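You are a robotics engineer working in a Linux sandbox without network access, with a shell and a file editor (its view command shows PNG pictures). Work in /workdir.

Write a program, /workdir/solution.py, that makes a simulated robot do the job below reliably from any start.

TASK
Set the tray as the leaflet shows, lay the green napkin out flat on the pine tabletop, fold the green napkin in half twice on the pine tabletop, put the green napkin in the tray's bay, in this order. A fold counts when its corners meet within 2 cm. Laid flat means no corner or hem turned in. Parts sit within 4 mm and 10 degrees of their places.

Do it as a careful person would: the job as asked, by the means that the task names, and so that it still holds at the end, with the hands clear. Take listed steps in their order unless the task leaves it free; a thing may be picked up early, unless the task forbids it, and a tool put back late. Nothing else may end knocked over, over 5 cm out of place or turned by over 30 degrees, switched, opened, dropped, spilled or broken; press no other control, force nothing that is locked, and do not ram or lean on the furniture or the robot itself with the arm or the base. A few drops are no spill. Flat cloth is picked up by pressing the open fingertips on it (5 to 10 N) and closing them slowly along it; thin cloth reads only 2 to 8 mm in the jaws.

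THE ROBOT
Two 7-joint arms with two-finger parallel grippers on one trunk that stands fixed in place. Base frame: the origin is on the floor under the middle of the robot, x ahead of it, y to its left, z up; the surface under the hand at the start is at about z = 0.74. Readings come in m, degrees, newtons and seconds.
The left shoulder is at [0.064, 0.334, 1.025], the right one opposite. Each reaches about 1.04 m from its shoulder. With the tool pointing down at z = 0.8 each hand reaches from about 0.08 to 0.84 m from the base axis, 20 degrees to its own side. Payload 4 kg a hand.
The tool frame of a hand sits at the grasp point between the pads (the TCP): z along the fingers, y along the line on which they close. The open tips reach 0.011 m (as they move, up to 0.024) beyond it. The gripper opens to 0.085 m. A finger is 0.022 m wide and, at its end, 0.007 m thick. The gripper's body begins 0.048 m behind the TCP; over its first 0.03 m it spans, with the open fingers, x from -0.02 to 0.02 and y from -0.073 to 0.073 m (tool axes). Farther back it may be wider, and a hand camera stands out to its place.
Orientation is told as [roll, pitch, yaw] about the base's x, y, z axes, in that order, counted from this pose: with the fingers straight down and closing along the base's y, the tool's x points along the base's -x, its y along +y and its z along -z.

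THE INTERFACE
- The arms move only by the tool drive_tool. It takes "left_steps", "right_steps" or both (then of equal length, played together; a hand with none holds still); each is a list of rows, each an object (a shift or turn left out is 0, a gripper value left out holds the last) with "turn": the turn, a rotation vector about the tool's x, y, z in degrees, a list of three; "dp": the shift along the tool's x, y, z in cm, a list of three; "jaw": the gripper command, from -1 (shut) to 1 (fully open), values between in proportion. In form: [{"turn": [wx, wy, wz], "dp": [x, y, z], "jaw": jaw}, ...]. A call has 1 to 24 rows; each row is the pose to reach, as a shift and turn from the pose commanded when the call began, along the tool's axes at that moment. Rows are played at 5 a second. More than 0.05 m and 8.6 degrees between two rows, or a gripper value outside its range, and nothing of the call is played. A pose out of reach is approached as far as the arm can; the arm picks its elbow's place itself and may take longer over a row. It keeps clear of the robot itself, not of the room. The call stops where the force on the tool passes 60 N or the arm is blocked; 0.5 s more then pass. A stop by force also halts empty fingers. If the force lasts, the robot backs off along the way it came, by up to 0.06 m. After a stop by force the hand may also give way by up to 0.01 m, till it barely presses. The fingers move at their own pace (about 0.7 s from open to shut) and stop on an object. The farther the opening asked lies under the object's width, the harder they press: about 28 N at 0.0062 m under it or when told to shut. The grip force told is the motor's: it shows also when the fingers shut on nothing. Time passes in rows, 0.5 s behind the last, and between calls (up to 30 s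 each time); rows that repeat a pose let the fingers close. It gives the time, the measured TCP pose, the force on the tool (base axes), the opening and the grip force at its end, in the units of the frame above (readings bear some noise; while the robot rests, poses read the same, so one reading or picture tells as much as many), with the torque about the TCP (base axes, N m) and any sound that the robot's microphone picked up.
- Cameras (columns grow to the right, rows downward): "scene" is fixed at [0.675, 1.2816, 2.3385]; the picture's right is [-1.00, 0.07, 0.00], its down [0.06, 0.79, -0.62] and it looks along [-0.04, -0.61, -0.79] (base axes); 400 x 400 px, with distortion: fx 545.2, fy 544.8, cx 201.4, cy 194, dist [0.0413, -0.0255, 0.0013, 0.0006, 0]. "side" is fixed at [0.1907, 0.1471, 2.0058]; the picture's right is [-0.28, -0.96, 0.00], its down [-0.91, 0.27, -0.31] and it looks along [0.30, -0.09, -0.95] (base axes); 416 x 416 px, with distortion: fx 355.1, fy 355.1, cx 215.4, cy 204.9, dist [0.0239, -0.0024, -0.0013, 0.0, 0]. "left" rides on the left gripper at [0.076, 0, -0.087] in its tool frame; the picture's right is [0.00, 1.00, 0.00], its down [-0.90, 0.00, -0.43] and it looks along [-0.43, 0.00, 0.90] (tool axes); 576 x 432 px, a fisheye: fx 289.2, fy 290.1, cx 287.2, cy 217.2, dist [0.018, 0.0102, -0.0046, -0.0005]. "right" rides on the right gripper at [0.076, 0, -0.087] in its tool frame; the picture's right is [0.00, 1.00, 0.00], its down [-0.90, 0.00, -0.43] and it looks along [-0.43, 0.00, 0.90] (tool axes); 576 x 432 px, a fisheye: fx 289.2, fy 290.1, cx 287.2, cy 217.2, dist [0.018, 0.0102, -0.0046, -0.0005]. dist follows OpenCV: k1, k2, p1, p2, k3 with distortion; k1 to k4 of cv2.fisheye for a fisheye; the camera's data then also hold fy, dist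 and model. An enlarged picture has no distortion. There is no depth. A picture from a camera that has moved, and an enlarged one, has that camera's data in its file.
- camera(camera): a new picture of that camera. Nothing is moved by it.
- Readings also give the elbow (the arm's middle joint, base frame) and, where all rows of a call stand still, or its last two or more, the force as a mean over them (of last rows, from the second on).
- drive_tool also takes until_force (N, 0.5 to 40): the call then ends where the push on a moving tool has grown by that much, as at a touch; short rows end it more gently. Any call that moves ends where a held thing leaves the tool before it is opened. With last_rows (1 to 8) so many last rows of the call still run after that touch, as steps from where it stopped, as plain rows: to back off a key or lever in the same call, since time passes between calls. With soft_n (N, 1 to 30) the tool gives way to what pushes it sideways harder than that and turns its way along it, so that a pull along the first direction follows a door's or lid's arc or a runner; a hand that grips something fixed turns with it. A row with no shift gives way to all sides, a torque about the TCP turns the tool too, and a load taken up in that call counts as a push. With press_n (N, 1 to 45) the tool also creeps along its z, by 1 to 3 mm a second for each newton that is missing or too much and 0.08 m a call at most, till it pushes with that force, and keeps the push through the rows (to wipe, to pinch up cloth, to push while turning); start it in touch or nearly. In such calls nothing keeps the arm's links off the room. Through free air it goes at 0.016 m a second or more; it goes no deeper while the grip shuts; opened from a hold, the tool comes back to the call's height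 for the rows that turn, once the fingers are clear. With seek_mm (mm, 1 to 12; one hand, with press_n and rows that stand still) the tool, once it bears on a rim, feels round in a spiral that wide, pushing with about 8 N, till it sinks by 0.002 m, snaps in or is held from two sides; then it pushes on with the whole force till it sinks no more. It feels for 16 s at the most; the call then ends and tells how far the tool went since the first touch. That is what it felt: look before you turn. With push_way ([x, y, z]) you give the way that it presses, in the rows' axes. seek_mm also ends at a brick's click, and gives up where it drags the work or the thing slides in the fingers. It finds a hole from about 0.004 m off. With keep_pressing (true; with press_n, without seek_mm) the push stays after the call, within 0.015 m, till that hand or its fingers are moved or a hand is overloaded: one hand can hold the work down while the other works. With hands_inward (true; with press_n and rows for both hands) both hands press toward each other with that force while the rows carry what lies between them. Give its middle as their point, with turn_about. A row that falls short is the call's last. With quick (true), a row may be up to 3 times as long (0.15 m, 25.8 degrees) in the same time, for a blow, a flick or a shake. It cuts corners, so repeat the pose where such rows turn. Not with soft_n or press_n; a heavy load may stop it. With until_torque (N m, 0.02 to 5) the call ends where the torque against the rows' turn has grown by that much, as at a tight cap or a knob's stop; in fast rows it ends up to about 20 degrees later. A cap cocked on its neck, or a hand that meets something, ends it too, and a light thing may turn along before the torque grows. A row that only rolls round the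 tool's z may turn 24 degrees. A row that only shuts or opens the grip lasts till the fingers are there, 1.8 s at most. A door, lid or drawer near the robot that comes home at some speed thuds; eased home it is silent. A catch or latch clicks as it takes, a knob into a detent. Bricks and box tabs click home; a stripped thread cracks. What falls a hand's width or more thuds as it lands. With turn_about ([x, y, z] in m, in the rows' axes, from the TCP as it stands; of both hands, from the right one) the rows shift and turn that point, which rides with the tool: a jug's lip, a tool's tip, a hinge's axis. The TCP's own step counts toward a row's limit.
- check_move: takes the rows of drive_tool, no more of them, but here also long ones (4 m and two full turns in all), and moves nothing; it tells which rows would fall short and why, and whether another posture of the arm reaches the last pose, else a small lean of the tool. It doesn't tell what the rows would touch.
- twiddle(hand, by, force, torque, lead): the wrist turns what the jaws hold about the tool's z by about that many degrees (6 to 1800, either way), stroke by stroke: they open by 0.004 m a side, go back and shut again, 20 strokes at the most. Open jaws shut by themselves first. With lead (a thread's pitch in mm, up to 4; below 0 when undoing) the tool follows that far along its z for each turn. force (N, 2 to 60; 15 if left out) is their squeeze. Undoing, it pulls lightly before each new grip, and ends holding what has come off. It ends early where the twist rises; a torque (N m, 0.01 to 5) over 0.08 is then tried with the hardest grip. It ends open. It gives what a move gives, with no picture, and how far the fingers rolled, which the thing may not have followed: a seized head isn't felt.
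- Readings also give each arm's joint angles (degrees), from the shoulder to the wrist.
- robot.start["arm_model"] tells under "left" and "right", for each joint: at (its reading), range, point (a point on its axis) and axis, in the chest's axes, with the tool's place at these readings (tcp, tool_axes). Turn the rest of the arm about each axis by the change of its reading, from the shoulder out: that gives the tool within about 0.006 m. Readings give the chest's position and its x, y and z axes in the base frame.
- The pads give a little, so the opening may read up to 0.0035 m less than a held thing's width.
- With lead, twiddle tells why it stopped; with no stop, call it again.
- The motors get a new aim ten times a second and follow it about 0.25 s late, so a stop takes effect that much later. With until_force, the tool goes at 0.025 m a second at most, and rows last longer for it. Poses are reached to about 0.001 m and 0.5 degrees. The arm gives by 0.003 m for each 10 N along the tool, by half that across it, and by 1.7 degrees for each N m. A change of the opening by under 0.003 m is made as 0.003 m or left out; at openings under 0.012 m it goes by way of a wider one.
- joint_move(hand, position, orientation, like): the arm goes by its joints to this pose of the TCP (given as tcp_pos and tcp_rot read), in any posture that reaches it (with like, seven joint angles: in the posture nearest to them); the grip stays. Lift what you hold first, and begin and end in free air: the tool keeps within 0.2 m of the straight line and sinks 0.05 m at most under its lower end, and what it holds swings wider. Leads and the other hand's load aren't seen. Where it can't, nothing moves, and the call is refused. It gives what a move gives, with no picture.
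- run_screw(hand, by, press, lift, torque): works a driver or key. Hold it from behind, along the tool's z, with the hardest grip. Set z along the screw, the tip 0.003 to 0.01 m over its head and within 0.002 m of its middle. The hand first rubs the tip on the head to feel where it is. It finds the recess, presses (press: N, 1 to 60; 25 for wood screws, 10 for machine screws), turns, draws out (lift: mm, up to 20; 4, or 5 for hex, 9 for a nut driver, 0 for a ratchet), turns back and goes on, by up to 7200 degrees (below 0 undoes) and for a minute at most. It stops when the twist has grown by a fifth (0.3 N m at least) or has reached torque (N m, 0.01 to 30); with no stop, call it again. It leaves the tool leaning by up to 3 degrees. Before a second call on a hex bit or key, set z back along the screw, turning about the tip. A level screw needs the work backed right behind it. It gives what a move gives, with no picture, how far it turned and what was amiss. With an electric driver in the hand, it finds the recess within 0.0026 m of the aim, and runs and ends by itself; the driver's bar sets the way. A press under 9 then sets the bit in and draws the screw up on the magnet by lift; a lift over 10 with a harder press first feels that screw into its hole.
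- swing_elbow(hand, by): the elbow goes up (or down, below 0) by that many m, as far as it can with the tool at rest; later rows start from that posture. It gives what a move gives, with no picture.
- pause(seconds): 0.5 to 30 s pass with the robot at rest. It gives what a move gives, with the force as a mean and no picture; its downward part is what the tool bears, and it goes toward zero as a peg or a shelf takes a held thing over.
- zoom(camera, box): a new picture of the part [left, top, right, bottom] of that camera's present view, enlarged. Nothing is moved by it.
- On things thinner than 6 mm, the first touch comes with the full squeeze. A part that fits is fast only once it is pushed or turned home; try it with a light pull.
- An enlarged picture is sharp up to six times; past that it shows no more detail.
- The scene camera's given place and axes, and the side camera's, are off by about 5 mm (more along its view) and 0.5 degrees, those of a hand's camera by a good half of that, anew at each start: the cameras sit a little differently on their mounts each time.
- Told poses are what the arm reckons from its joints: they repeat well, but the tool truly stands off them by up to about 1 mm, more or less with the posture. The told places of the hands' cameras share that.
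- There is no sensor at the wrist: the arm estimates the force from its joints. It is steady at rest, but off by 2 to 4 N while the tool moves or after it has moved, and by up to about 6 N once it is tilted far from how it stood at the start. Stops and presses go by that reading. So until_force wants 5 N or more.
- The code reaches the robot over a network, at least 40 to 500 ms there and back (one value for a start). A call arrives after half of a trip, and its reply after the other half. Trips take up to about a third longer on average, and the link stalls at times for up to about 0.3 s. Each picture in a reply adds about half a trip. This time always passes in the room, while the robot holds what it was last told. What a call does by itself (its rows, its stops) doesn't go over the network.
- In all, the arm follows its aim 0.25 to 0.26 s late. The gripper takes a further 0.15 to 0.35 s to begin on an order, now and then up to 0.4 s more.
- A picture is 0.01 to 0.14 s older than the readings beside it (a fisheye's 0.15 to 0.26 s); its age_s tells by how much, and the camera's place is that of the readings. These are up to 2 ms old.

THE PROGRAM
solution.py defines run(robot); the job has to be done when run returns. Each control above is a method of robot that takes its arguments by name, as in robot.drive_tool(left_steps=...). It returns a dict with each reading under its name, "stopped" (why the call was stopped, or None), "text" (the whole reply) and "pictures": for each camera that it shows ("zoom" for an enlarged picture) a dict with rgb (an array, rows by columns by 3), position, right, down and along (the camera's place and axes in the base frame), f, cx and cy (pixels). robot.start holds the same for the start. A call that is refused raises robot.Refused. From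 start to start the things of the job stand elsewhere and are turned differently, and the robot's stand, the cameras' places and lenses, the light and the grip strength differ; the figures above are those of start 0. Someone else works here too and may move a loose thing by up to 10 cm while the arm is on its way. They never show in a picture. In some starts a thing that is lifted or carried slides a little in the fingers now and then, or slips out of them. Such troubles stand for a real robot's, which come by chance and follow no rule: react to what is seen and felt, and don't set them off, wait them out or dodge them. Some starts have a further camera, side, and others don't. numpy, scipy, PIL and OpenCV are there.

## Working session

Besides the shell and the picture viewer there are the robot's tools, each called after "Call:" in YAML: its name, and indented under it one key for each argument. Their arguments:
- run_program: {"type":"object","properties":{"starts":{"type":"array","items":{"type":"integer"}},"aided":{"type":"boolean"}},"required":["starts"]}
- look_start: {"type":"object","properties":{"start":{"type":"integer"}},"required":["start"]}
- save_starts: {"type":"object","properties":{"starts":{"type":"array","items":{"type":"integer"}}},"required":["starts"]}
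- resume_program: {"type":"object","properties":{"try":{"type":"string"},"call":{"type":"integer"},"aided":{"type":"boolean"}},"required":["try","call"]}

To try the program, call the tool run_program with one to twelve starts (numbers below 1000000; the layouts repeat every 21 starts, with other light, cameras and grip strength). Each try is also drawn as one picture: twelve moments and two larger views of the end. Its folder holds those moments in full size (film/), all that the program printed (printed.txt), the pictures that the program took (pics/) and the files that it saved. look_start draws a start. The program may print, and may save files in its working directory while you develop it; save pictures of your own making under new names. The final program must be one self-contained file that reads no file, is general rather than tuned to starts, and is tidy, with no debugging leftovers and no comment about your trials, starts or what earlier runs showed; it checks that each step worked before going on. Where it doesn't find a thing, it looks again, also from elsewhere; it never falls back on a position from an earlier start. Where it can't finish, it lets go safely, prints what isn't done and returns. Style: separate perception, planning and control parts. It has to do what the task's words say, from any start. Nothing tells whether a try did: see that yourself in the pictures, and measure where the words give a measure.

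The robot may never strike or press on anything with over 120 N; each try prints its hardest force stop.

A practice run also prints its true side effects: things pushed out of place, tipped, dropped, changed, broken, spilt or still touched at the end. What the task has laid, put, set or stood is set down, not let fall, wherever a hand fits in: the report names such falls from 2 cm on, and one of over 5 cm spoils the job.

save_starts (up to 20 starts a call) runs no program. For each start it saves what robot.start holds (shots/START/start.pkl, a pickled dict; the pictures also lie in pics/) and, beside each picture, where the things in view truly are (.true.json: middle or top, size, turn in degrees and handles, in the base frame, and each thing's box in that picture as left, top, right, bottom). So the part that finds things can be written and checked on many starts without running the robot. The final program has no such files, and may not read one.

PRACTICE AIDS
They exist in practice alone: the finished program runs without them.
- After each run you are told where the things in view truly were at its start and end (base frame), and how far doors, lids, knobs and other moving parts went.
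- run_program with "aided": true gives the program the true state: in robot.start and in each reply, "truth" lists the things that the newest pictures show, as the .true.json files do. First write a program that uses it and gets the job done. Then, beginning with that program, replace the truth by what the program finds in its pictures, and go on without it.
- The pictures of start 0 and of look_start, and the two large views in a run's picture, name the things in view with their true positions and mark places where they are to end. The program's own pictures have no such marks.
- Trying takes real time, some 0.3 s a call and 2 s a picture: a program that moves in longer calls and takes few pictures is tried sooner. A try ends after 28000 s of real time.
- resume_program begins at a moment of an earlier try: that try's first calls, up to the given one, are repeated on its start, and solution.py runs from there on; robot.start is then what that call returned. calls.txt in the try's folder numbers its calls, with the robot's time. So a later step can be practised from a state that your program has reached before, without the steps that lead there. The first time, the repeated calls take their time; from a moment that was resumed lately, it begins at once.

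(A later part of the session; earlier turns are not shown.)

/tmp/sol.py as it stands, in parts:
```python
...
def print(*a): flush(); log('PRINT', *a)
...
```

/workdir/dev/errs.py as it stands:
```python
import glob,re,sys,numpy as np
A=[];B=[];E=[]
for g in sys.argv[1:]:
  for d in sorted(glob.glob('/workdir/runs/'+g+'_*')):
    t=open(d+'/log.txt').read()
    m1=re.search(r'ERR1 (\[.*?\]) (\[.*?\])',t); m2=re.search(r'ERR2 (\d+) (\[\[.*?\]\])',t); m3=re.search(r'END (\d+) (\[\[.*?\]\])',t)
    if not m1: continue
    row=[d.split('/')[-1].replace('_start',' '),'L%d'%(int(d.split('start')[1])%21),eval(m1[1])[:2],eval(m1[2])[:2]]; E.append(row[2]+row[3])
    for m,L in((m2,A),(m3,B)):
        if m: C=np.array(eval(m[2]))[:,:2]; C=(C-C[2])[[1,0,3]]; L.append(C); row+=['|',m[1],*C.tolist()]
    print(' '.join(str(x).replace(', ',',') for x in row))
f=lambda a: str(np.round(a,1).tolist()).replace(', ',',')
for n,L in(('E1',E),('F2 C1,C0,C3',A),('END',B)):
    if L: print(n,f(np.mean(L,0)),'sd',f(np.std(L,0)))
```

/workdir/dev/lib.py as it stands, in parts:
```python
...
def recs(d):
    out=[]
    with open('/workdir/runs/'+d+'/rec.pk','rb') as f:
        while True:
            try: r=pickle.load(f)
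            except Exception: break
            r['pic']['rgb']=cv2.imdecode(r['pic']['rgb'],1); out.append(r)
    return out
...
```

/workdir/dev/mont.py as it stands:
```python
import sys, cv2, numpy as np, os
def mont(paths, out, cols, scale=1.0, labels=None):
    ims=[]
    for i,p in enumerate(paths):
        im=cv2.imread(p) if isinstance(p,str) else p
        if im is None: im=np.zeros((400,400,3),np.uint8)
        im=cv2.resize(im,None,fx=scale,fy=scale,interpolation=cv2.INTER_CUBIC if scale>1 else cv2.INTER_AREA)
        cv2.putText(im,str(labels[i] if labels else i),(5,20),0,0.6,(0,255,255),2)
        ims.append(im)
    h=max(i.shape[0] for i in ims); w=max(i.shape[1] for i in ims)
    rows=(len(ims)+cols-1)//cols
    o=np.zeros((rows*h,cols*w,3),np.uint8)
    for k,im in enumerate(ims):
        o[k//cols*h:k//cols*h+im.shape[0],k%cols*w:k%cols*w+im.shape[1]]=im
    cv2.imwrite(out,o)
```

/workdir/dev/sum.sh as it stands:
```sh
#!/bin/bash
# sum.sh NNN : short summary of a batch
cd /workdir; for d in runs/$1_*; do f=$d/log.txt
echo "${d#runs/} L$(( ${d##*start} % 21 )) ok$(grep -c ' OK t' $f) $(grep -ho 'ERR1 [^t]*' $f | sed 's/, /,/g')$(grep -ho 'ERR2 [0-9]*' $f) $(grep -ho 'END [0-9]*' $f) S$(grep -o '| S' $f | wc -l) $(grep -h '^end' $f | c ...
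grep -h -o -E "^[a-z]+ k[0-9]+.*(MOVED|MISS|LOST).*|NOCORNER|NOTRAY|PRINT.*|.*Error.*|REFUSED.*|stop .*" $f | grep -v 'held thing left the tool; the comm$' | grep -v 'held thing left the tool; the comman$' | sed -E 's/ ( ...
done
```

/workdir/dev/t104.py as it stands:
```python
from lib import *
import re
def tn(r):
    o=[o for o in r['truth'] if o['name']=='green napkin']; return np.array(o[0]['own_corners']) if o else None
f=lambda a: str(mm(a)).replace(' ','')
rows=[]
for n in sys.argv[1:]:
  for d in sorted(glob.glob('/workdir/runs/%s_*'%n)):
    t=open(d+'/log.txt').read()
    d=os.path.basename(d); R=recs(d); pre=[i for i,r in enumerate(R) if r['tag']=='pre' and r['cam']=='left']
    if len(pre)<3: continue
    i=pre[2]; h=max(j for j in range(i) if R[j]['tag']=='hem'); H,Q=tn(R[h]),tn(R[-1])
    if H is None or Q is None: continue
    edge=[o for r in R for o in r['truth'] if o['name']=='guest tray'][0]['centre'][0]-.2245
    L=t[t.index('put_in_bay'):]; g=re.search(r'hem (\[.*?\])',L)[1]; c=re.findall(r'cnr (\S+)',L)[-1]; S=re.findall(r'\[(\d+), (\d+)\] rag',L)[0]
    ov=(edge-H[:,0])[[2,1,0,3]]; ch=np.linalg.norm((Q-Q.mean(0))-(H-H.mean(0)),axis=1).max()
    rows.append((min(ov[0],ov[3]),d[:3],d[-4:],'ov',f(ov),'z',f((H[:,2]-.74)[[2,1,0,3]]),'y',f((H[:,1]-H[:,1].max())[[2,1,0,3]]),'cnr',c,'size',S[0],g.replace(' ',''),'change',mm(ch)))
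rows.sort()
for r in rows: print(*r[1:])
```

Call:
run_program:
  starts: [2352,2353,2354,2355,2356,2358,2359,2360,2362,2364,2366,2368]
  aided: true

```text
start 2352: the program ran to its end; ended at 400 s after 165 calls; force stops 0; side effects: none; picture: runs/059_start2352/film.png
truly, at the start (base frame, m): copper cup middle [0.554, -0.364, 0.76], turned -65.0 degrees; copper cup middle [0.787, -0.336, 0.76], turned 67.0 degrees; salt shaker middle [0.378, -0.365, 0.769], turned -26.0 degrees; pepper shaker middle [0.375, -0.511, 0.769], turned -60.0 degrees; mini white pumpkin middle [0.466, -0.447, 0.76], turned -93.0 degrees; mini orange pumpkin middle [0.437, -0.367, 0.761], turned -81.0 degrees; thanks card middle [0.695, -0.387, 0.776], turned -85.0 degrees; votive candle middle [0.483, -0.529, 0.774], turned 29.0 degrees; votive candle middle [0.536, -0.445, 0.774], turned 42.0 degrees; green napkin middle [0.523, 0.171, 0.74], its own corners [[0.335, 0.346, 0.741], [0.351, -0.007, 0.741], [0.702, 0.003, 0.741], [0.686, 0.355, 0.741]], 100% lying open; pine tabletop top [0.64, 0.0, 0.74], turned -90.0 degrees; tray's bay top [0.484, -0.17, 0.748], turned -90.0 degrees; guest tray middle [0.545, -0.17, 0.753], turned -90.0 degrees; tray leaflet middle [0.849, -0.05, 0.873], turned -90.0 degrees; card block middle [0.695, -0.387, 0.748], turned -85.0 degrees
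truly, at the end (base frame, m): copper cup middle [0.554, -0.364, 0.76], turned -65.0 degrees; copper cup middle [0.787, -0.336, 0.76], turned 67.0 degrees; salt shaker middle [0.378, -0.365, 0.769], turned -26.0 degrees; pepper shaker middle [0.375, -0.511, 0.769], turned -60.0 degrees; mini white pumpkin middle [0.466, -0.447, 0.76], turned -93.0 degrees; mini orange pumpkin middle [0.437, -0.367, 0.761], turned -81.0 degrees; thanks card middle [0.695, -0.387, 0.776], turned -85.0 degrees; votive candle middle [0.483, -0.529, 0.774], turned 29.0 degrees; votive candle middle [0.536, -0.445, 0.774], turned 42.0 degrees; green napkin middle [0.481, -0.178, 0.752], its own corners [[0.398, -0.101, 0.751], [0.399, -0.107, 0.75], [0.39, -0.097, 0.749], [0.392, -0.113, 0.752]], 27% lying open; pine tabletop top [0.64, 0.0, 0.74], turned -90.0 degrees; tray's bay top [0.484, -0.17, 0.748], turned -90.0 degrees; guest tray middle [0.545, -0.17, 0.753], turned -90.0 degrees; tray leaflet middle [0.849, -0.05, 0.873], turned -90.0 degrees; card block middle [0.695, -0.387, 0.748], turned -85.0 degrees

start 2353: the program ran to its end; ended at 449 s after 206 calls; force stops 0; side effects: none; picture: runs/059_start2353/film.png
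truly, at the start (base frame, m): copper cup middle [0.538, -0.326, 0.76], turned -163.0 degrees; copper cup middle [0.67, -0.309, 0.76], turned -92.0 degrees; salt shaker middle [0.78, -0.417, 0.769], turned 62.0 degrees; pepper shaker middle [0.64, -0.226, 0.769], turned -43.0 degrees; mini white pumpkin middle [0.563, -0.245, 0.76], turned 74.0 degrees; mini orange pumpkin middle [0.453, -0.255, 0.761], turned -104.0 degrees; thanks card middle [0.784, -0.289, 0.776], turned -87.0 degrees; votive candle middle [0.454, -0.333, 0.774], turned 83.0 degrees; votive candle middle [0.469, -0.428, 0.774], turned 79.0 degrees; green napkin middle [0.61, 0.215, 0.741], its own corners [[0.467, 0.428, 0.741], [0.403, 0.08, 0.741], [0.747, 0.048, 0.781], [0.81, 0.354, 0.744]], 100% lying open; pine tabletop top [0.69, 0.1, 0.74], turned -90.0 degrees; tray's bay top [0.534, -0.07, 0.748], turned -90.0 degrees; guest tray middle [0.595, -0.07, 0.753], turned -90.0 degrees; card block middle [0.784, -0.289, 0.748], turned -87.0 degrees
truly, at the end (base frame, m): copper cup middle [0.538, -0.326, 0.76], turned -163.0 degrees; copper cup middle [0.67, -0.309, 0.76], turned -92.0 degrees; salt shaker middle [0.78, -0.417, 0.769], turned 62.0 degrees; pepper shaker middle [0.64, -0.226, 0.769], turned -43.0 degrees; mini white pumpkin middle [0.563, -0.245, 0.76], turned 74.0 degrees; mini orange pumpkin middle [0.453, -0.255, 0.761], turned -104.0 degrees; thanks card middle [0.784, -0.289, 0.776], turned -87.0 degrees; votive candle middle [0.454, -0.333, 0.774], turned 83.0 degrees; votive candle middle [0.469, -0.428, 0.774], turned 79.0 degrees; green napkin middle [0.525, -0.068, 0.752], its own corners [[0.442, 0.005, 0.771], [0.439, -0.002, 0.769], [0.45, 0.005, 0.75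], [0.444, -0.005, 0.769]], 25% lying open; pine tabletop top [0.69, 0.1, 0.74], turned -90.0 degrees; tray's bay top [0.534, -0.07, 0.748], turned -90.0 degrees; guest tray middle [0.595, -0.07, 0.753], turned -90.0 degrees; card block middle [0.784, -0.289, 0.748], turned -87.0 degrees; tray leaflet middle [0.895, 0.105, 0.873], turned -90.0 degrees

start 2354: the program ran to its end; ended at 318 s after 155 calls; force stops 0; side effects: none; picture: runs/059_start2354/film.png
truly, at the start (base frame, m): copper cup middle [0.647, -0.184, 0.76], turned 45.0 degrees; copper cup middle [0.679, -0.368, 0.76], turned 62.0 degrees; salt shaker middle [0.57, -0.277, 0.769], turned -19.0 degrees; pepper shaker middle [0.683, -0.275, 0.769], turned 87.0 degrees; mini white pumpkin middle [0.494, -0.308, 0.76], turned -145.0 degrees; mini orange pumpkin middle [0.513, -0.183, 0.761], turned -105.0 degrees; thanks card middle [0.868, -0.248, 0.776], turned -101.0 degrees; votive candle middle [0.728, -0.221, 0.774], turned -90.0 degrees; votive candle middle [0.491, -0.39, 0.774], turned -114.0 degrees; green napkin middle [0.645, 0.318, 0.74], its own corners [[0.477, 0.512, 0.741], [0.455, 0.16, 0.741], [0.805, 0.132, 0.741], [0.827, 0.484, 0.741]], 100% lying open; pine tabletop top [0.74, 0.15, 0.74], turned -90.0 degrees; tray's bay top [0.584, -0.02, 0.748], turned -90.0 degrees; guest tray middle [0.645, -0.02, 0.753], turned -90.0 degrees
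truly, at the end (base frame, m): copper cup middle [0.647, -0.184, 0.76], turned 45.0 degrees; copper cup middle [0.679, -0.368, 0.76], turned 62.0 degrees; salt shaker middle [0.57, -0.277, 0.769], turned -19.0 degrees; pepper shaker middle [0.683, -0.275, 0.769], turned 87.0 degrees; mini white pumpkin middle [0.494, -0.308, 0.76], turned -145.0 degrees; mini orange pumpkin middle [0.513, -0.183, 0.761], turned -105.0 degrees; thanks card middle [0.868, -0.248, 0.776], turned -101.0 degrees; votive candle middle [0.728, -0.221, 0.774], turned -90.0 degrees; votive candle middle [0.491, -0.39, 0.774], turned -114.0 degrees; green napkin middle [0.577, -0.03, 0.751], its own corners [[0.496, 0.045, 0.752], [0.496, 0.039, 0.75], [0.484, 0.051, 0.751], [0.488, 0.031, 0.752]], 27% lying open; pine tabletop top [0.74, 0.15, 0.74], turned -90.0 degrees; tray's bay top [0.584, -0.02, 0.748], turned -90.0 degrees; guest tray middle [0.645, -0.02, 0.753], turned -90.0 degrees; card block middle [0.868, -0.248, 0.748], turned -101.0 degrees; tray leaflet middle [0.949, 0.1, 0.873], turned -90.0 degrees

start 2355: the program ran to its end; ended at 313 s after 139 calls; force stops 0; side effects: none; picture: runs/059_start2355/film.png
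truly, at the start (base frame, m): copper cup middle [0.64, -0.374, 0.76], turned 73.0 degrees; copper cup middle [0.725, -0.388, 0.76], turned -166.0 degrees; salt shaker middle [0.552, -0.313, 0.769], turned 109.0 degrees; pepper shaker middle [0.511, -0.373, 0.769], turned -161.0 degrees; mini white pumpkin middle [0.642, -0.237, 0.76], turned 88.0 degrees; mini orange pumpkin middle [0.547, -0.222, 0.761], turned -93.0 degrees; thanks card middle [0.737, -0.262, 0.776], turned -110.0 degrees; votive candle middle [0.476, -0.278, 0.774], turned -119.0 degrees; votive candle middle [0.967, -0.247, 0.774], turned -9.0 degrees; green napkin middle [0.589, 0.268, 0.74], its own corners [[0.392, 0.416, 0.713], [0.443, 0.069, 0.741], [0.789, 0.125, 0.741], [0.726, 0.473, 0.741]], 100% lying open; pine tabletop top [0.74, 0.1, 0.74], turned -90.0 degrees; tray's bay top [0.584, -0.07, 0.748], turned -90.0 degrees; guest tray middle [0.645, -0.07, 0.753], turned -90.0 degrees
truly, at the end (base frame, m): copper cup middle [0.64, -0.374, 0.76], turned 73.0 degrees; copper cup middle [0.725, -0.388, 0.76], turned -166.0 degrees; salt shaker middle [0.552, -0.313, 0.769], turned 109.0 degrees; pepper shaker middle [0.511, -0.373, 0.769], turned -161.0 degrees; mini white pumpkin middle [0.642, -0.237, 0.76], turned 88.0 degrees; mini orange pumpkin middle [0.547, -0.222, 0.761], turned -93.0 degrees; thanks card middle [0.737, -0.262, 0.776], turned -110.0 degrees; votive candle middle [0.476, -0.278, 0.774], turned -119.0 degrees; votive candle middle [0.967, -0.247, 0.774], turned -9.0 degrees; green napkin middle [0.584, -0.066, 0.754], its own corners [[0.49, 0.001, 0.751], [0.501, 0.0, 0.75], [0.488, 0.004, 0.749], [0.497, -0.003, 0.753]], 26% lying open; pine tabletop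 top [0.74, 0.1, 0.74], turned -90.0 degrees; tray's bay top [0.584, -0.07, 0.748], turned -90.0 degrees; guest tray middle [0.645, -0.07, 0.753], turned -90.0 degrees; card block middle [0.737, -0.262, 0.748], turned -110.0 degrees; tray leaflet middle [0.943, 0.053, 0.873], turned -89.0 degrees

start 2356: the program ran to its end; ended at 288 s after 141 calls; force stops 0; side effects: none; picture: runs/059_start2356/film.png
truly, at the start (base frame, m): copper cup middle [0.613, -0.301, 0.76], turned -59.0 degrees; copper cup middle [0.857, -0.32, 0.76], turned -33.0 degrees; salt shaker middle [0.444, -0.464, 0.769], turned 171.0 degrees; pepper shaker middle [0.366, -0.33, 0.769], turned 50.0 degrees; mini white pumpkin middle [0.547, -0.476, 0.76], turned -44.0 degrees; mini orange pumpkin middle [0.486, -0.309, 0.761], turned -113.0 degrees; thanks card middle [0.756, -0.336, 0.776], turned -69.0 degrees; votive candle middle [0.707, -0.45, 0.774], turned -124.0 degrees; votive candle middle [0.622, -0.435, 0.774], turned -94.0 degrees; green napkin middle [0.51, 0.252, 0.74], its own corners [[0.333, 0.439, 0.741], [0.328, 0.085, 0.741], [0.678, 0.073, 0.741], [0.684, 0.426, 0.741]], 100% lying open; pine tabletop top [0.64, 0.05, 0.74], turned -90.0 degrees; tray's bay top [0.484, -0.12, 0.748], turned -90.0 degrees; guest tray middle [0.545, -0.12, 0.753], turned -90.0 degrees; card block middle [0.756, -0.336, 0.748], turned -69.0 degrees
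truly, at the end (base frame, m): copper cup middle [0.613, -0.301, 0.76], turned -59.0 degrees; copper cup middle [0.857, -0.32, 0.76], turned -33.0 degrees; salt shaker middle [0.444, -0.464, 0.769], turned 171.0 degrees; pepper shaker middle [0.366, -0.33, 0.769], turned 50.0 degrees; mini white pumpkin middle [0.547, -0.476, 0.76], turned -44.0 degrees; mini orange pumpkin middle [0.486, -0.309, 0.761], turned -113.0 degrees; thanks card middle [0.756, -0.336, 0.776], turned -69.0 degrees; votive candle middle [0.707, -0.45, 0.774], turned -124.0 degrees; votive candle middle [0.622, -0.435, 0.774], turned -94.0 degrees; green napkin middle [0.483, -0.124, 0.752], its own corners [[0.395, -0.041, 0.753], [0.399, -0.055, 0.751], [0.398, -0.041, 0.75], [0.394, -0.058, 0.753]], 26% lying open; pine tabletop top [0.64, 0.05, 0.74], turned -90.0 degrees; tray's bay top [0.484, -0.12, 0.748], turned -90.0 degrees; guest tray middle [0.545, -0.12, 0.753], turned -90.0 degrees; tray leaflet middle [0.841, 0.002, 0.873], turned -91.0 degrees; card block middle [0.756, -0.336, 0.748], turned -69.0 degrees

start 2358: the program ran to its end; ended at 347 s after 165 calls; force stops 0; side effects: none; picture: runs/059_start2358/film.png
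truly, at the start (base frame, m): copper cup middle [0.66, -0.411, 0.76], turned -131.0 degrees; copper cup middle [0.553, -0.497, 0.76], turned 48.0 degrees; salt shaker middle [0.793, -0.544, 0.769], turned 108.0 degrees; pepper shaker middle [0.464, -0.416, 0.769], turned -148.0 degrees; mini white pumpkin middle [0.59, -0.368, 0.76], turned -173.0 degrees; mini orange pumpkin middle [0.425, -0.343, 0.761], turned -82.0 degrees; thanks card middle [0.772, -0.424, 0.776], turned -93.0 degrees; votive candle middle [0.665, -0.321, 0.774], turned 179.0 degrees; votive candle middle [0.652, -0.487, 0.774], turned 19.0 degrees; green napkin middle [0.556, 0.204, 0.74], its own corners [[0.461, 0.443, 0.741], [0.347, 0.117, 0.703], [0.645, -0.025, 0.741], [0.782, 0.3, 0.741]], 100% lying open; pine tabletop top [0.69, 0.0, 0.74], turned -90.0 degrees; tray's bay top [0.534, -0.17, 0.748], turned -90.0 degrees; guest tray middle [0.595, -0.17, 0.753], turned -90.0 degrees; card block middle [0.772, -0.424, 0.748], turned -93.0 degrees; tray leaflet middle [0.899, -0.05, 0.873], turned -90.0 degrees
truly, at the end (base frame, m): copper cup middle [0.66, -0.411, 0.76], turned -131.0 degrees; copper cup middle [0.553, -0.497, 0.76], turned 48.0 degrees; salt shaker middle [0.793, -0.544, 0.769], turned 108.0 degrees; pepper shaker middle [0.464, -0.416, 0.769], turned -148.0 degrees; mini white pumpkin middle [0.59, -0.368, 0.76], turned -173.0 degrees; mini orange pumpkin middle [0.425, -0.343, 0.761], turned -82.0 degrees; thanks card middle [0.772, -0.424, 0.776], turned -93.0 degrees; votive candle middle [0.665, -0.321, 0.774], turned 179.0 degrees; votive candle middle [0.652, -0.487, 0.774], turned 19.0 degrees; green napkin middle [0.53, -0.174, 0.752], its own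 corners [[0.444, -0.096, 0.752], [0.447, -0.105, 0.75], [0.44, -0.1, 0.75], [0.446, -0.103, 0.752]], 27% lying open; pine tabletop top [0.69, 0.0, 0.74], turned -90.0 degrees; tray's bay top [0.534, -0.17, 0.748], turned -90.0 degrees; guest tray middle [0.595, -0.17, 0.753], turned -90.0 degrees; tray leaflet middle [0.899, -0.05, 0.873], turned -90.0 degrees

start 2359: the program ran to its end; ended at 358 s after 165 calls; force stops 0; side effects: none; picture: runs/059_start2359/film.png
truly, at the start (base frame, m): copper cup middle [0.383, -0.336, 0.76], turned -115.0 degrees; copper cup middle [0.587, -0.254, 0.76], turned 168.0 degrees; salt shaker middle [0.515, -0.292, 0.769], turned 90.0 degrees; pepper shaker middle [0.453, -0.352, 0.769], turned -86.0 degrees; mini white pumpkin middle [0.367, -0.241, 0.76], turned 33.0 degrees; mini orange pumpkin middle [0.459, -0.267, 0.761], turned -92.0 degrees; thanks card middle [0.703, -0.28, 0.776], turned -91.0 degrees; votive candle middle [0.804, -0.21, 0.774], turned 124.0 degrees; votive candle middle [0.613, -0.352, 0.774], turned 24.0 degrees; green napkin middle [0.524, 0.246, 0.74], its own corners [[0.307, 0.384, 0.741], [0.387, 0.04, 0.748], [0.73, 0.112, 0.741], [0.651, 0.456, 0.741]], 100% lying open; pine tabletop top [0.64, 0.1, 0.74], turned -90.0 degrees; tray's bay top [0.484, -0.07, 0.748], turned -90.0 degrees; guest tray middle [0.545, -0.07, 0.753], turned -90.0 degrees; card block middle [0.703, -0.28, 0.748], turned -91.0 degrees; tray leaflet middle [0.849, 0.05, 0.873], turned -90.0 degrees
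truly, at the end (base frame, m): copper cup middle [0.383, -0.336, 0.76], turned -115.0 degrees; copper cup middle [0.587, -0.254, 0.76], turned 168.0 degrees; salt shaker middle [0.515, -0.292, 0.769], turned 90.0 degrees; pepper shaker middle [0.453, -0.352, 0.769], turned -86.0 degrees; mini white pumpkin middle [0.367, -0.241, 0.76], turned 33.0 degrees; mini orange pumpkin middle [0.459, -0.267, 0.761], turned -92.0 degrees; thanks card middle [0.703, -0.28, 0.776], turned -91.0 degrees; votive candle middle [0.804, -0.21, 0.774], turned 124.0 degrees; votive candle middle [0.613, -0.352, 0.774], turned 24.0 degrees; green napkin middle [0.49, -0.059, 0.751], its own corners [[0.399, 0.007, 0.752], [0.402, 0.012, 0.752], [0.4, 0.017, 0.749], [0.403, 0.004, 0.753]], 26% lying open; pine tabletop top [0.64, 0.1, 0.74], turned -90.0 degrees; tray's bay top [0.486, -0.06, 0.748], turned -93.0 degrees; guest tray middle [0.547, -0.063, 0.753], turned -93.0 degrees; card block middle [0.703, -0.28, 0.748], turned -91.0 degrees; tray leaflet middle [0.849, 0.05, 0.873], turned -90.0 degrees

start 2360: the program ran to its end; ended at 345 s after 138 calls; force stops 0; side effects: none; picture: runs/059_start2360/film.png
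truly, at the start (base frame, m): copper cup middle [0.455, -0.464, 0.76], turned 3.0 degrees; copper cup middle [0.443, -0.585, 0.76], turned 118.0 degrees; salt shaker middle [0.392, -0.513, 0.769], turned -170.0 degrees; pepper shaker middle [0.395, -0.379, 0.769], turned 76.0 degrees; mini white pumpkin middle [0.674, -0.585, 0.76], turned -112.0 degrees; mini orange pumpkin middle [0.477, -0.396, 0.761], turned -92.0 degrees; thanks card middle [0.758, -0.47, 0.776], turned -112.0 degrees; votive candle middle [0.84, -0.533, 0.774], turned 131.0 degrees; votive candle middle [0.58, -0.418, 0.774], turned -136.0 degrees; green napkin middle [0.551, 0.112, 0.74], its own corners [[0.465, 0.354, 0.741], [0.347, 0.034, 0.695], [0.631, -0.105, 0.763], [0.778, 0.198, 0.741]], 100% lying open; pine tabletop top [0.69, -0.05, 0.74], turned -90.0 degrees; tray's bay top [0.534, -0.22, 0.748], turned -90.0 degrees; card block middle [0.758, -0.47, 0.748], turned -112.0 degrees; guest tray middle [0.595, -0.22, 0.753], turned -90.0 degrees
truly, at the end (base frame, m): copper cup middle [0.455, -0.464, 0.76], turned 3.0 degrees; copper cup middle [0.443, -0.585, 0.76], turned 118.0 degrees; salt shaker middle [0.392, -0.513, 0.769], turned -170.0 degrees; pepper shaker middle [0.395, -0.379, 0.769], turned 76.0 degrees; mini white pumpkin middle [0.674, -0.585, 0.76], turned -112.0 degrees; mini orange pumpkin middle [0.477, -0.396, 0.761], turned -92.0 degrees; thanks card middle [0.758, -0.47, 0.776], turned -112.0 degrees; votive candle middle [0.84, -0.533, 0.774], turned 131.0 degrees; votive candle middle [0.58, -0.418, 0.774], turned -136.0 degrees; green napkin middle [0.536, -0.223, 0.751], its own corners [[0.451, -0.144, 0.752], [0.451, -0.152, 0.751], [0.446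, -0.145, 0.75], [0.451, -0.161, 0.753]], 26% lying open; pine tabletop top [0.69, -0.05, 0.74], turned -90.0 degrees; tray's bay top [0.534, -0.22, 0.748], turned -90.0 degrees; guest tray middle [0.595, -0.22, 0.753], turned -90.0 degrees; tray leaflet middle [0.893, -0.151, 0.873], turned -90.0 degrees

start 2362: the program ran to its end; ended at 297 s after 148 calls; force stops 0; side effects: none; picture: runs/059_start2362/film.png
truly, at the start (base frame, m): copper cup middle [0.397, -0.332, 0.76], turned 167.0 degrees; copper cup middle [0.792, -0.293, 0.76], turned 160.0 degrees; salt shaker middle [0.331, -0.376, 0.769], turned 50.0 degrees; pepper shaker middle [0.354, -0.221, 0.769], turned -115.0 degrees; mini white pumpkin middle [0.669, -0.36, 0.76], turned -26.0 degrees; mini orange pumpkin middle [0.487, -0.212, 0.761], turned -82.0 degrees; thanks card middle [0.692, -0.256, 0.776], turned -82.0 degrees; votive candle middle [0.567, -0.215, 0.774], turned -94.0 degrees; votive candle middle [0.424, -0.267, 0.774], turned -180.0 degrees; green napkin middle [0.455, 0.392, 0.74], its own corners [[0.33, 0.617, 0.741], [0.246, 0.276, 0.719], [0.573, 0.177, 0.741], [0.667, 0.518, 0.741]], 100% lying open; pine tabletop top [0.59, 0.15, 0.74], turned -90.0 degrees; tray's bay top [0.434, -0.02, 0.748], turned -90.0 degrees; card block middle [0.692, -0.256, 0.748], turned -82.0 degrees; guest tray middle [0.495, -0.02, 0.753], turned -90.0 degrees; tray leaflet middle [0.793, 0.101, 0.873], turned -91.0 degrees
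truly, at the end (base frame, m): copper cup middle [0.397, -0.332, 0.76], turned 167.0 degrees; copper cup middle [0.792, -0.293, 0.76], turned 160.0 degrees; salt shaker middle [0.331, -0.376, 0.769], turned 50.0 degrees; pepper shaker middle [0.354, -0.221, 0.769], turned -115.0 degrees; mini white pumpkin middle [0.669, -0.36, 0.76], turned -26.0 degrees; mini orange pumpkin middle [0.487, -0.212, 0.761], turned -82.0 degrees; thanks card middle [0.692, -0.256, 0.776], turned -82.0 degrees; votive candle middle [0.567, -0.215, 0.774], turned -94.0 degrees; votive candle middle [0.424, -0.267, 0.774], turned -180.0 degrees; green napkin middle [0.431, -0.023, 0.751], its own corners [[0.343, 0.052, 0.751], [0.351, 0.045, 0.75], [0.343, 0.053, 0.749], [0.355, 0.048, 0.753]], 26% lying open; pine tabletop top [0.59, 0.15, 0.74], turned -90.0 degrees; tray's bay top [0.434, -0.02, 0.748], turned -90.0 degrees; guest tray middle [0.495, -0.02, 0.753], turned -90.0 degrees; card block middle [0.692, -0.256, 0.748], turned -82.0 degrees; tray leaflet middle [0.793, 0.101, 0.873], turned -91.0 degrees

start 2364: the program ran to its end; ended at 311 s after 150 calls; force stops 0; side effects: none; picture: runs/059_start2364/film.png
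truly, at the start (base frame, m): copper cup middle [0.52, -0.454, 0.76], turned -143.0 degrees; copper cup middle [0.72, -0.371, 0.76], turned -10.0 degrees; salt shaker middle [0.535, -0.534, 0.769], turned 126.0 degrees; pepper shaker middle [0.333, -0.546, 0.769], turned -28.0 degrees; mini white pumpkin middle [0.335, -0.467, 0.76], turned 98.0 degrees; mini orange pumpkin middle [0.428, -0.431, 0.761], turned -106.0 degrees; thanks card middle [0.657, -0.466, 0.776], turned -90.0 degrees; votive candle middle [0.443, -0.577, 0.774], turned 81.0 degrees; votive candle middle [0.351, -0.399, 0.774], turned 75.0 degrees; green napkin middle [0.473, 0.181, 0.74], its own corners [[0.312, 0.381, 0.741], [0.277, 0.03, 0.741], [0.625, -0.012, 0.741], [0.661, 0.339, 0.741]], 100% lying open; pine tabletop top [0.59, -0.05, 0.74], turned -90.0 degrees; tray's bay top [0.434, -0.22, 0.748], turned -90.0 degrees; card block middle [0.657, -0.466, 0.748], turned -90.0 degrees; guest tray middle [0.495, -0.22, 0.753], turned -90.0 degrees
truly, at the end (base frame, m): copper cup middle [0.52, -0.454, 0.76], turned -143.0 degrees; copper cup middle [0.72, -0.371, 0.76], turned -10.0 degrees; salt shaker middle [0.535, -0.534, 0.769], turned 126.0 degrees; pepper shaker middle [0.333, -0.546, 0.769], turned -28.0 degrees; mini white pumpkin middle [0.335, -0.467, 0.76], turned 98.0 degrees; mini orange pumpkin middle [0.428, -0.431, 0.761], turned -106.0 degrees; thanks card middle [0.657, -0.466, 0.776], turned -90.0 degrees; votive candle middle [0.443, -0.577, 0.774], turned 81.0 degrees; votive candle middle [0.35, -0.399, 0.774], turned 74.0 degrees; green napkin middle [0.432, -0.223, 0.753], its own corners [[0.349, -0.152, 0.755], [0.344, -0.166, 0.751], [0.332, -0.155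, 0.755], [0.345, -0.175, 0.753]], 26% lying open; pine tabletop top [0.59, -0.05, 0.74], turned -90.0 degrees; tray's bay top [0.434, -0.22, 0.748], turned -90.0 degrees; guest tray middle [0.495, -0.22, 0.753], turned -90.0 degrees; tray leaflet middle [0.799, -0.1, 0.873], turned -90.0 degrees

start 2366: the program ran to its end; ended at 322 s after 157 calls; force stops 0; side effects: none; picture: runs/059_start2366/film.png
truly, at the start (base frame, m): copper cup middle [0.823, -0.339, 0.76], turned 17.0 degrees; copper cup middle [0.668, -0.323, 0.76], turned -154.0 degrees; salt shaker middle [0.458, -0.374, 0.769], turned 165.0 degrees; pepper shaker middle [0.538, -0.406, 0.769], turned 18.0 degrees; mini white pumpkin middle [0.583, -0.314, 0.76], turned -145.0 degrees; mini orange pumpkin middle [0.517, -0.301, 0.761], turned -81.0 degrees; thanks card middle [0.749, -0.302, 0.776], turned -96.0 degrees; votive candle middle [0.462, -0.507, 0.774], turned 23.0 degrees; votive candle middle [0.672, -0.415, 0.774], turned 179.0 degrees; green napkin middle [0.616, 0.219, 0.74], its own corners [[0.488, 0.442, 0.741], [0.399, 0.1, 0.741], [0.737, 0.006, 0.741], [0.826, 0.347, 0.741]], 100% lying open; pine tabletop top [0.69, 0.05, 0.74], turned -90.0 degrees; tray's bay top [0.534, -0.12, 0.748], turned -90.0 degrees; guest tray middle [0.595, -0.12, 0.753], turned -90.0 degrees; card block middle [0.749, -0.302, 0.748], turned -96.0 degrees
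truly, at the end (base frame, m): copper cup middle [0.823, -0.339, 0.76], turned 17.0 degrees; copper cup middle [0.668, -0.323, 0.76], turned -154.0 degrees; salt shaker middle [0.458, -0.374, 0.769], turned 165.0 degrees; pepper shaker middle [0.538, -0.406, 0.769], turned 18.0 degrees; mini white pumpkin middle [0.583, -0.314, 0.76], turned -145.0 degrees; mini orange pumpkin middle [0.517, -0.301, 0.761], turned -81.0 degrees; thanks card middle [0.749, -0.302, 0.776], turned -96.0 degrees; votive candle middle [0.462, -0.507, 0.774], turned 23.0 degrees; votive candle middle [0.672, -0.415, 0.774], turned 179.0 degrees; green napkin middle [0.523, -0.122, 0.752], its own corners [[0.435, -0.041, 0.753], [0.435, -0.053, 0.75], [0.435, -0.045, 0.749], [0.435, -0.052, 0.752]], 26% lying open; pine tabletop top [0.69, 0.05, 0.74], turned -90.0 degrees; tray's bay top [0.534, -0.12, 0.748], turned -90.0 degrees; guest tray middle [0.595, -0.12, 0.753], turned -90.0 degrees; card block middle [0.749, -0.302, 0.748], turned -96.0 degrees; tray leaflet middle [0.893, -0.025, 0.873], turned -91.0 degrees

start 2368: the program ran to its end; ended at 348 s after 159 calls; force stops 0; side effects: none; picture: runs/059_start2368/film.png
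truly, at the start (base frame, m): copper cup middle [0.711, -0.3, 0.76], turned -128.0 degrees; copper cup middle [0.347, -0.411, 0.76], turned -74.0 degrees; salt shaker middle [0.569, -0.274, 0.769], turned 119.0 degrees; pepper shaker middle [0.33, -0.316, 0.769], turned 64.0 degrees; mini white pumpkin middle [0.612, -0.423, 0.76], turned -25.0 degrees; mini orange pumpkin middle [0.409, -0.23, 0.761], turned -112.0 degrees; thanks card middle [0.646, -0.284, 0.776], turned -90.0 degrees; votive candle middle [0.466, -0.305, 0.774], turned 120.0 degrees; votive candle middle [0.454, -0.43, 0.774], turned 77.0 degrees; green napkin middle [0.483, 0.231, 0.741], its own corners [[0.34, 0.444, 0.741], [0.275, 0.097, 0.741], [0.617, 0.045, 0.77], [0.684, 0.372, 0.741]], 100% lying open; pine tabletop top [0.59, 0.1, 0.74], turned -90.0 degrees; tray's bay top [0.434, -0.07, 0.748], turned -90.0 degrees; guest tray middle [0.495, -0.07, 0.753], turned -90.0 degrees; tray leaflet middle [0.799, 0.05, 0.873], turned -90.0 degrees; card block middle [0.646, -0.284, 0.748], turned -90.0 degrees
truly, at the end (base frame, m): copper cup middle [0.711, -0.3, 0.76], turned -128.0 degrees; copper cup middle [0.347, -0.411, 0.76], turned -74.0 degrees; salt shaker middle [0.569, -0.274, 0.769], turned 119.0 degrees; pepper shaker middle [0.33, -0.316, 0.769], turned 64.0 degrees; mini white pumpkin middle [0.612, -0.423, 0.76], turned -25.0 degrees; mini orange pumpkin middle [0.409, -0.23, 0.761], turned -112.0 degrees; thanks card middle [0.646, -0.284, 0.776], turned -90.0 degrees; votive candle middle [0.466, -0.305, 0.774], turned 120.0 degrees; votive candle middle [0.454, -0.43, 0.774], turned 77.0 degrees; green napkin middle [0.439, -0.075, 0.752], its own corners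 [[0.354, -0.002, 0.751], [0.352, 0.0, 0.75], [0.351, 0.004, 0.749], [0.36, -0.007, 0.753]], 27% lying open; pine tabletop top [0.59, 0.1, 0.74], turned -90.0 degrees; tray's bay top [0.434, -0.07, 0.748], turned -90.0 degrees; guest tray middle [0.495, -0.07, 0.753], turned -90.0 degrees; card block middle [0.646, -0.284, 0.748], turned -90.0 degrees; tray leaflet middle [0.799, 0.05, 0.873], turned -90.0 degrees
```

```bash
cd /workdir; dev/sum.sh 059; python dev/errs.py 059; cd dev; python t104.py 059
```

```text
059_start2352 L0 ok0 ERR1 [4,-1,-1] [3,-9,-1] ERR2 11 END 16 S12 400.1
059_start2353 L1 ok0 ERR1 [-2,-1,-1] [2,-4,-1] ERR2 9 END 23 S16 449.3
     NOCORNER
     NOCORNER
     NOCORNER
059_start2354 L2 ok0 ERR1 [8,-7,0] [7,-14,-2] ERR2 22 END 20 S11 317.8
059_start2355 L3 ok0 ERR1 [-6,0,0] [8,-5,-2] ERR2 12 END 14 S9 312.4
059_start2356 L4 ok0 ERR1 [2,-4,0] [-1,-12,-3] ERR2 14 END 18 S9 287.9
059_start2358 L6 ok0 ERR1 [1,-2,0] [6,-4,-1] ERR2 9 END 10 S12 347.0
059_start2359 L7 ok0 ERR1 [-1,4,-1] [1,-6,-3] ERR2 12 END 14 S12 358.2
059_start2360 L8 ok0 ERR1 [2,-2,0] [4,-6,-2] ERR2 14 END 17 S9 344.5
059_start2362 L10 ok0 ERR1 [-3,2,0] [6,-7,-3] ERR2 14 END 14 S10 296.5
059_start2364 L12 ok0 ERR1 [3,-7,0] [-2,-19,-3] ERR2 19 END 24 S10 311.1
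059_start2366 L14 ok0 ERR1 [0,1,-1] [5,-7,-1] ERR2 10 END 12 S11 321.8
059_start2368 L16 ok0 ERR1 [0,4,-1] [-1,-3,-1] ERR2 13 END 15 S11 348.1
059 2352 L0 [4,-1] [3,-9] | 11 [-7,-3] [-3,1] [-9,3] | 16 [9,-10] [8,-4] [2,-16]
059 2353 L1 [-2,-1] [2,-4] | 9 [-7,-1] [0,0] [-6,-6] | 23 [-11,-7] [-8,0] [-6,-10]
059 2354 L2 [8,-7] [7,-14] | 22 [-15,-6] [-9,-4] [-20,1] | 20 [12,-12] [12,-6] [4,-20]
059 2355 L3 [-6,0] [8,-5] | 12 [-6,-8] [-1,4] [-5,-8] | 14 [13,-4] [2,-4] [9,-8]
059 2356 L4 [2,-4] [-1,-12] | 14 [-11,2] [2,6] [-12,5] | 18 [1,-14] [-3,0] [-4,-17]
059 2358 L6 [1,-2] [6,-4] | 9 [-6,-6] [2,0] [-3,-6] | 10 [7,-5] [4,4] [6,-3]
059 2359 L7 [-1,4] [1,-6] | 12 [-7,-1] [-9,6] [-8,-1] | 14 [2,-5] [-1,-10] [3,-13]
059 2360 L8 [2,-2] [4,-6] | 14 [-7,-3] [-2,-2] [-12,-2] | 17 [5,-8] [5,1] [5,-17]
059 2362 L10 [-3,2] [6,-7] | 14 [-9,-4] [-1,7] [-5,-1] | 14 [8,-8] [0,-1] [12,-5]
059 2364 L12 [3,-7] [-2,-19] | 19 [-19,1] [-4,-6] [-15,-5] | 24 [12,-11] [17,3] [13,-20]
059 2366 L14 [0,1] [5,-7] | 10 [-8,-2] [1,0] [-4,-3] | 12 [0,-8] [0,4] [0,-7]
059 2368 L16 [0,4] [-1,-3] | 13 [-6,1] [-10,0] [-11,-5] | 15 [1,-4] [3,-6] [9,-11]
E1 [0.7,-1.1,3.2,-8.0] sd [3.4,3.5,3.2,4.6]
F2 C1,C0,C3 [[-9.0,-2.5],[-2.8,1.0],[-9.2,-2.3]] sd [[3.9,3.0],[4.1,3.9],[4.8,3.8]]
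END [[4.9,-8.0],[3.2,-1.6],[4.4,-12.2]] sd [[6.5,3.1],[6.4,4.3],[5.6,5.6]]
059 2368 ov [12,13,13,8] z [0,1,2,4] y [0,-6,-11,-12] cnr -16 size 178 [2.7,2.1] change 3
059 2355 ov [14,8,19,10] z [-1,1,3,3] y [0,-6,-1,-7] cnr -19 size 179 [3.2,2.0] change 4
059 2359 ov [10,9,17,11] z [1,3,4,5] y [0,-7,-9,-9] cnr -17 size 179 [2.9,2.1] change 3
059 2356 ov [11,13,18,18] z [1,1,3,4] y [-1,-12,0,-14] cnr -20 size 183 [3.2,2.3] change 3
059 2364 ov [17,17,11,11] z [-2,1,3,5] y [0,-19,-3,-15] cnr -18 size 176 [2.7,2.1] change 9
059 2360 ov [14,11,12,13] z [-1,2,3,6] y [0,-7,-2,-13] cnr -17 size 178 [2.8,2.1] change 4
059 2352 ov [14,12,16,21] z [-2,1,2,1] y [0,-8,-4,-13] cnr -20 size 185 [2.7,2.4] change 7
059 2358 ov [18,13,19,15] z [-3,2,3,4] y [-3,-8,0,-6] cnr -19 size 177 [3.2,2.3] change 4
059 2362 ov [15,11,23,16] z [-3,0,-1,2] y [0,-10,-1,-7] cnr -20 size 180 [3.2,2.4] change 7
059 2354 ov [19,14,17,23] z [-3,2,5,5] y [0,-15,-9,-20] cnr -22 size 183 [2.9,2.5] change 8
059 2353 ov [23,23,25,21] z [-10,-8,-6,-4] y [0,-8,-1,-8] cnr -17 size 175 [3.2,3.2] change 13
059 2366 ov [23,21,25,22] z [-9,-6,-3,-3] y [-1,-10,0,-7] cnr -14 size 176 [3.2,2.7] change 3
```

```bash
cd /workdir; grep -A3 '^second_fold' runs/059_start2353/log.txt | cut -c1-900; echo; grep -A1 '^put_in' runs/059_start2366/log.txt | cut -c1-600; cat dev/t48.py; ls runs/059_start2353/pics | tail -30
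```

```text
second_fold k19 | S [200, 373] -1.0 [371, 173] rag 28 ov [-15, -28] | S [175, 360] -3.2 [349, 174] rag 7 ov [-1, 6] | S [160, 367] -1.5 [350, 174] rag 11 ov [16, 17] NOCORNER hem [40.3, 40.3] MISS | S [160, 367] -1.5 [351, 175] rag 12 ov [15, 17] NOCORNER hem [40.0, 40.0] MISS | S [160, 367] -1.2 [349, 174] rag 12 ov [17, 17] NOCORNER hem [39.7, 40.3] MISS | S [160, 366] -1.2 [350, 174] rag 12 ov [16, 17] cnr -18 F -5 0 hem [1.9, 1.9]  cnr 247 J 16 -57 51 E60 | S [159, 368] 1.5 [179, 176] rag 14 ov [-68, -72] ERR2 9 [[3, 2], [-4, 1], [3, 2], [-3, -4]] t354 n160
put_in_bay k32 E68 | S [152, 372] -1.0 [175, 179] rag 16 ov [-66, -49] T [0.2, -0.3] 0.0 | S [81, 383] 4.8 [164, 179] rag 15 ov [8, 3] | S [69, 379] 3.2 [163, 179] rag 16 ov [17, 18] cnr -17 F -7 -3 hem [3.2, 3.2]  J 14 -72 50 T [-0.3, -0.1] 0.0 END 23 [[-2, 4], [-5, -3], [6, 4], [0, -6]] [-7, 1] [167, 170] 0.777 t449 n206
end t 449.3 cpu 23 elbow y -0.412

put_in_bay k24 E68 | S [150, 375] -1.2 [176, 179] rag 15 ov [-64, -47] T [0.2, -1.0] -0.0 | S [79, 385] 4.2 [167, 178] rag 24 ov [11, 6] | S [68, 384] 2.8 [168, 178] rag 25 ov [21, 19] cnr -14 F -3 1 hem [3.2, 2.7]  J 17 -68 55 T [0.1, -0.1] 0.0 END 12 [[0, 7], [0, -5], [0, 3], [0, -4]] [-10, -2] [168, 172] 0.778 t321 n157
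end t 321.8 cpu 18 elbow y -0.411
from lib import *
ims=[];lab=[]
for a in sys.argv[2:]:
    d,ks=a.split(':'); R=recs(d if '_' in d else sys.argv[1]+'_start'+d)
    for k in ks.split(','):
        r=R[int(k)]; ims.append(rs(bgr(r['pic']['rgb']),260)); lab.append('%s:%s %s'%(d[-3:],k,r['tag'][:4]))
show(ims,6,lab)
153_left.json
153_left.png
160_left.json
160_left.png
164_left.json
164_left.png
171_left.json
171_left.png
176_left.json
176_left.png
182_left.json
182_left.png
186_left.json
186_left.png
196_left.json
196_left.png
203_left.json
203_left.png
205_right.json
205_right.png
214_left.json
214_left.png
220_left.json
220_left.png
225_left.json
225_left.png
234_left.json
234_left.png
244_right.json
244_right.png
```

```bash
cd /workdir/dev; python t48.py 059 2353:21,22,23,24,26,28,29,30,31,32,34,35,36,37,38 2366:27,28,30 2>&1 | tail -3; python - <<'EOF'
from lib import *
R=recs('059_start2353'); print(len(R),[(i,r['tag']) for i,r in enumerate(R)][18:])
R=recs('059_start2366'); print(len(R),[(i,r['tag']) for i,r in enumerate(R)][22:])
EOF
```

```text
39 [(18, 'survey'), (19, 'survey'), (20, 'survey'), (21, 'survey'), (22, 'hem'), (23, 'survey'), (24, 'hem'), (25, 'survey'), (26, 'hem'), (27, 'survey'), (28, 'hem'), (29, 'near'), (30, 'pre'), (31, 'survey'), (32, 'survey'), (33, 'put_in_bay'), (34, 'survey'), (35, 'survey'), (36, 'hem'), (37, 'pre'), (38, 'put_in_bay')]
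31 [(22, 'pre'), (23, 'survey'), (24, 'survey'), (25, 'put_in_bay'), (26, 'survey'), (27, 'survey'), (28, 'hem'), (29, 'pre'), (30, 'put_in_bay')]
```

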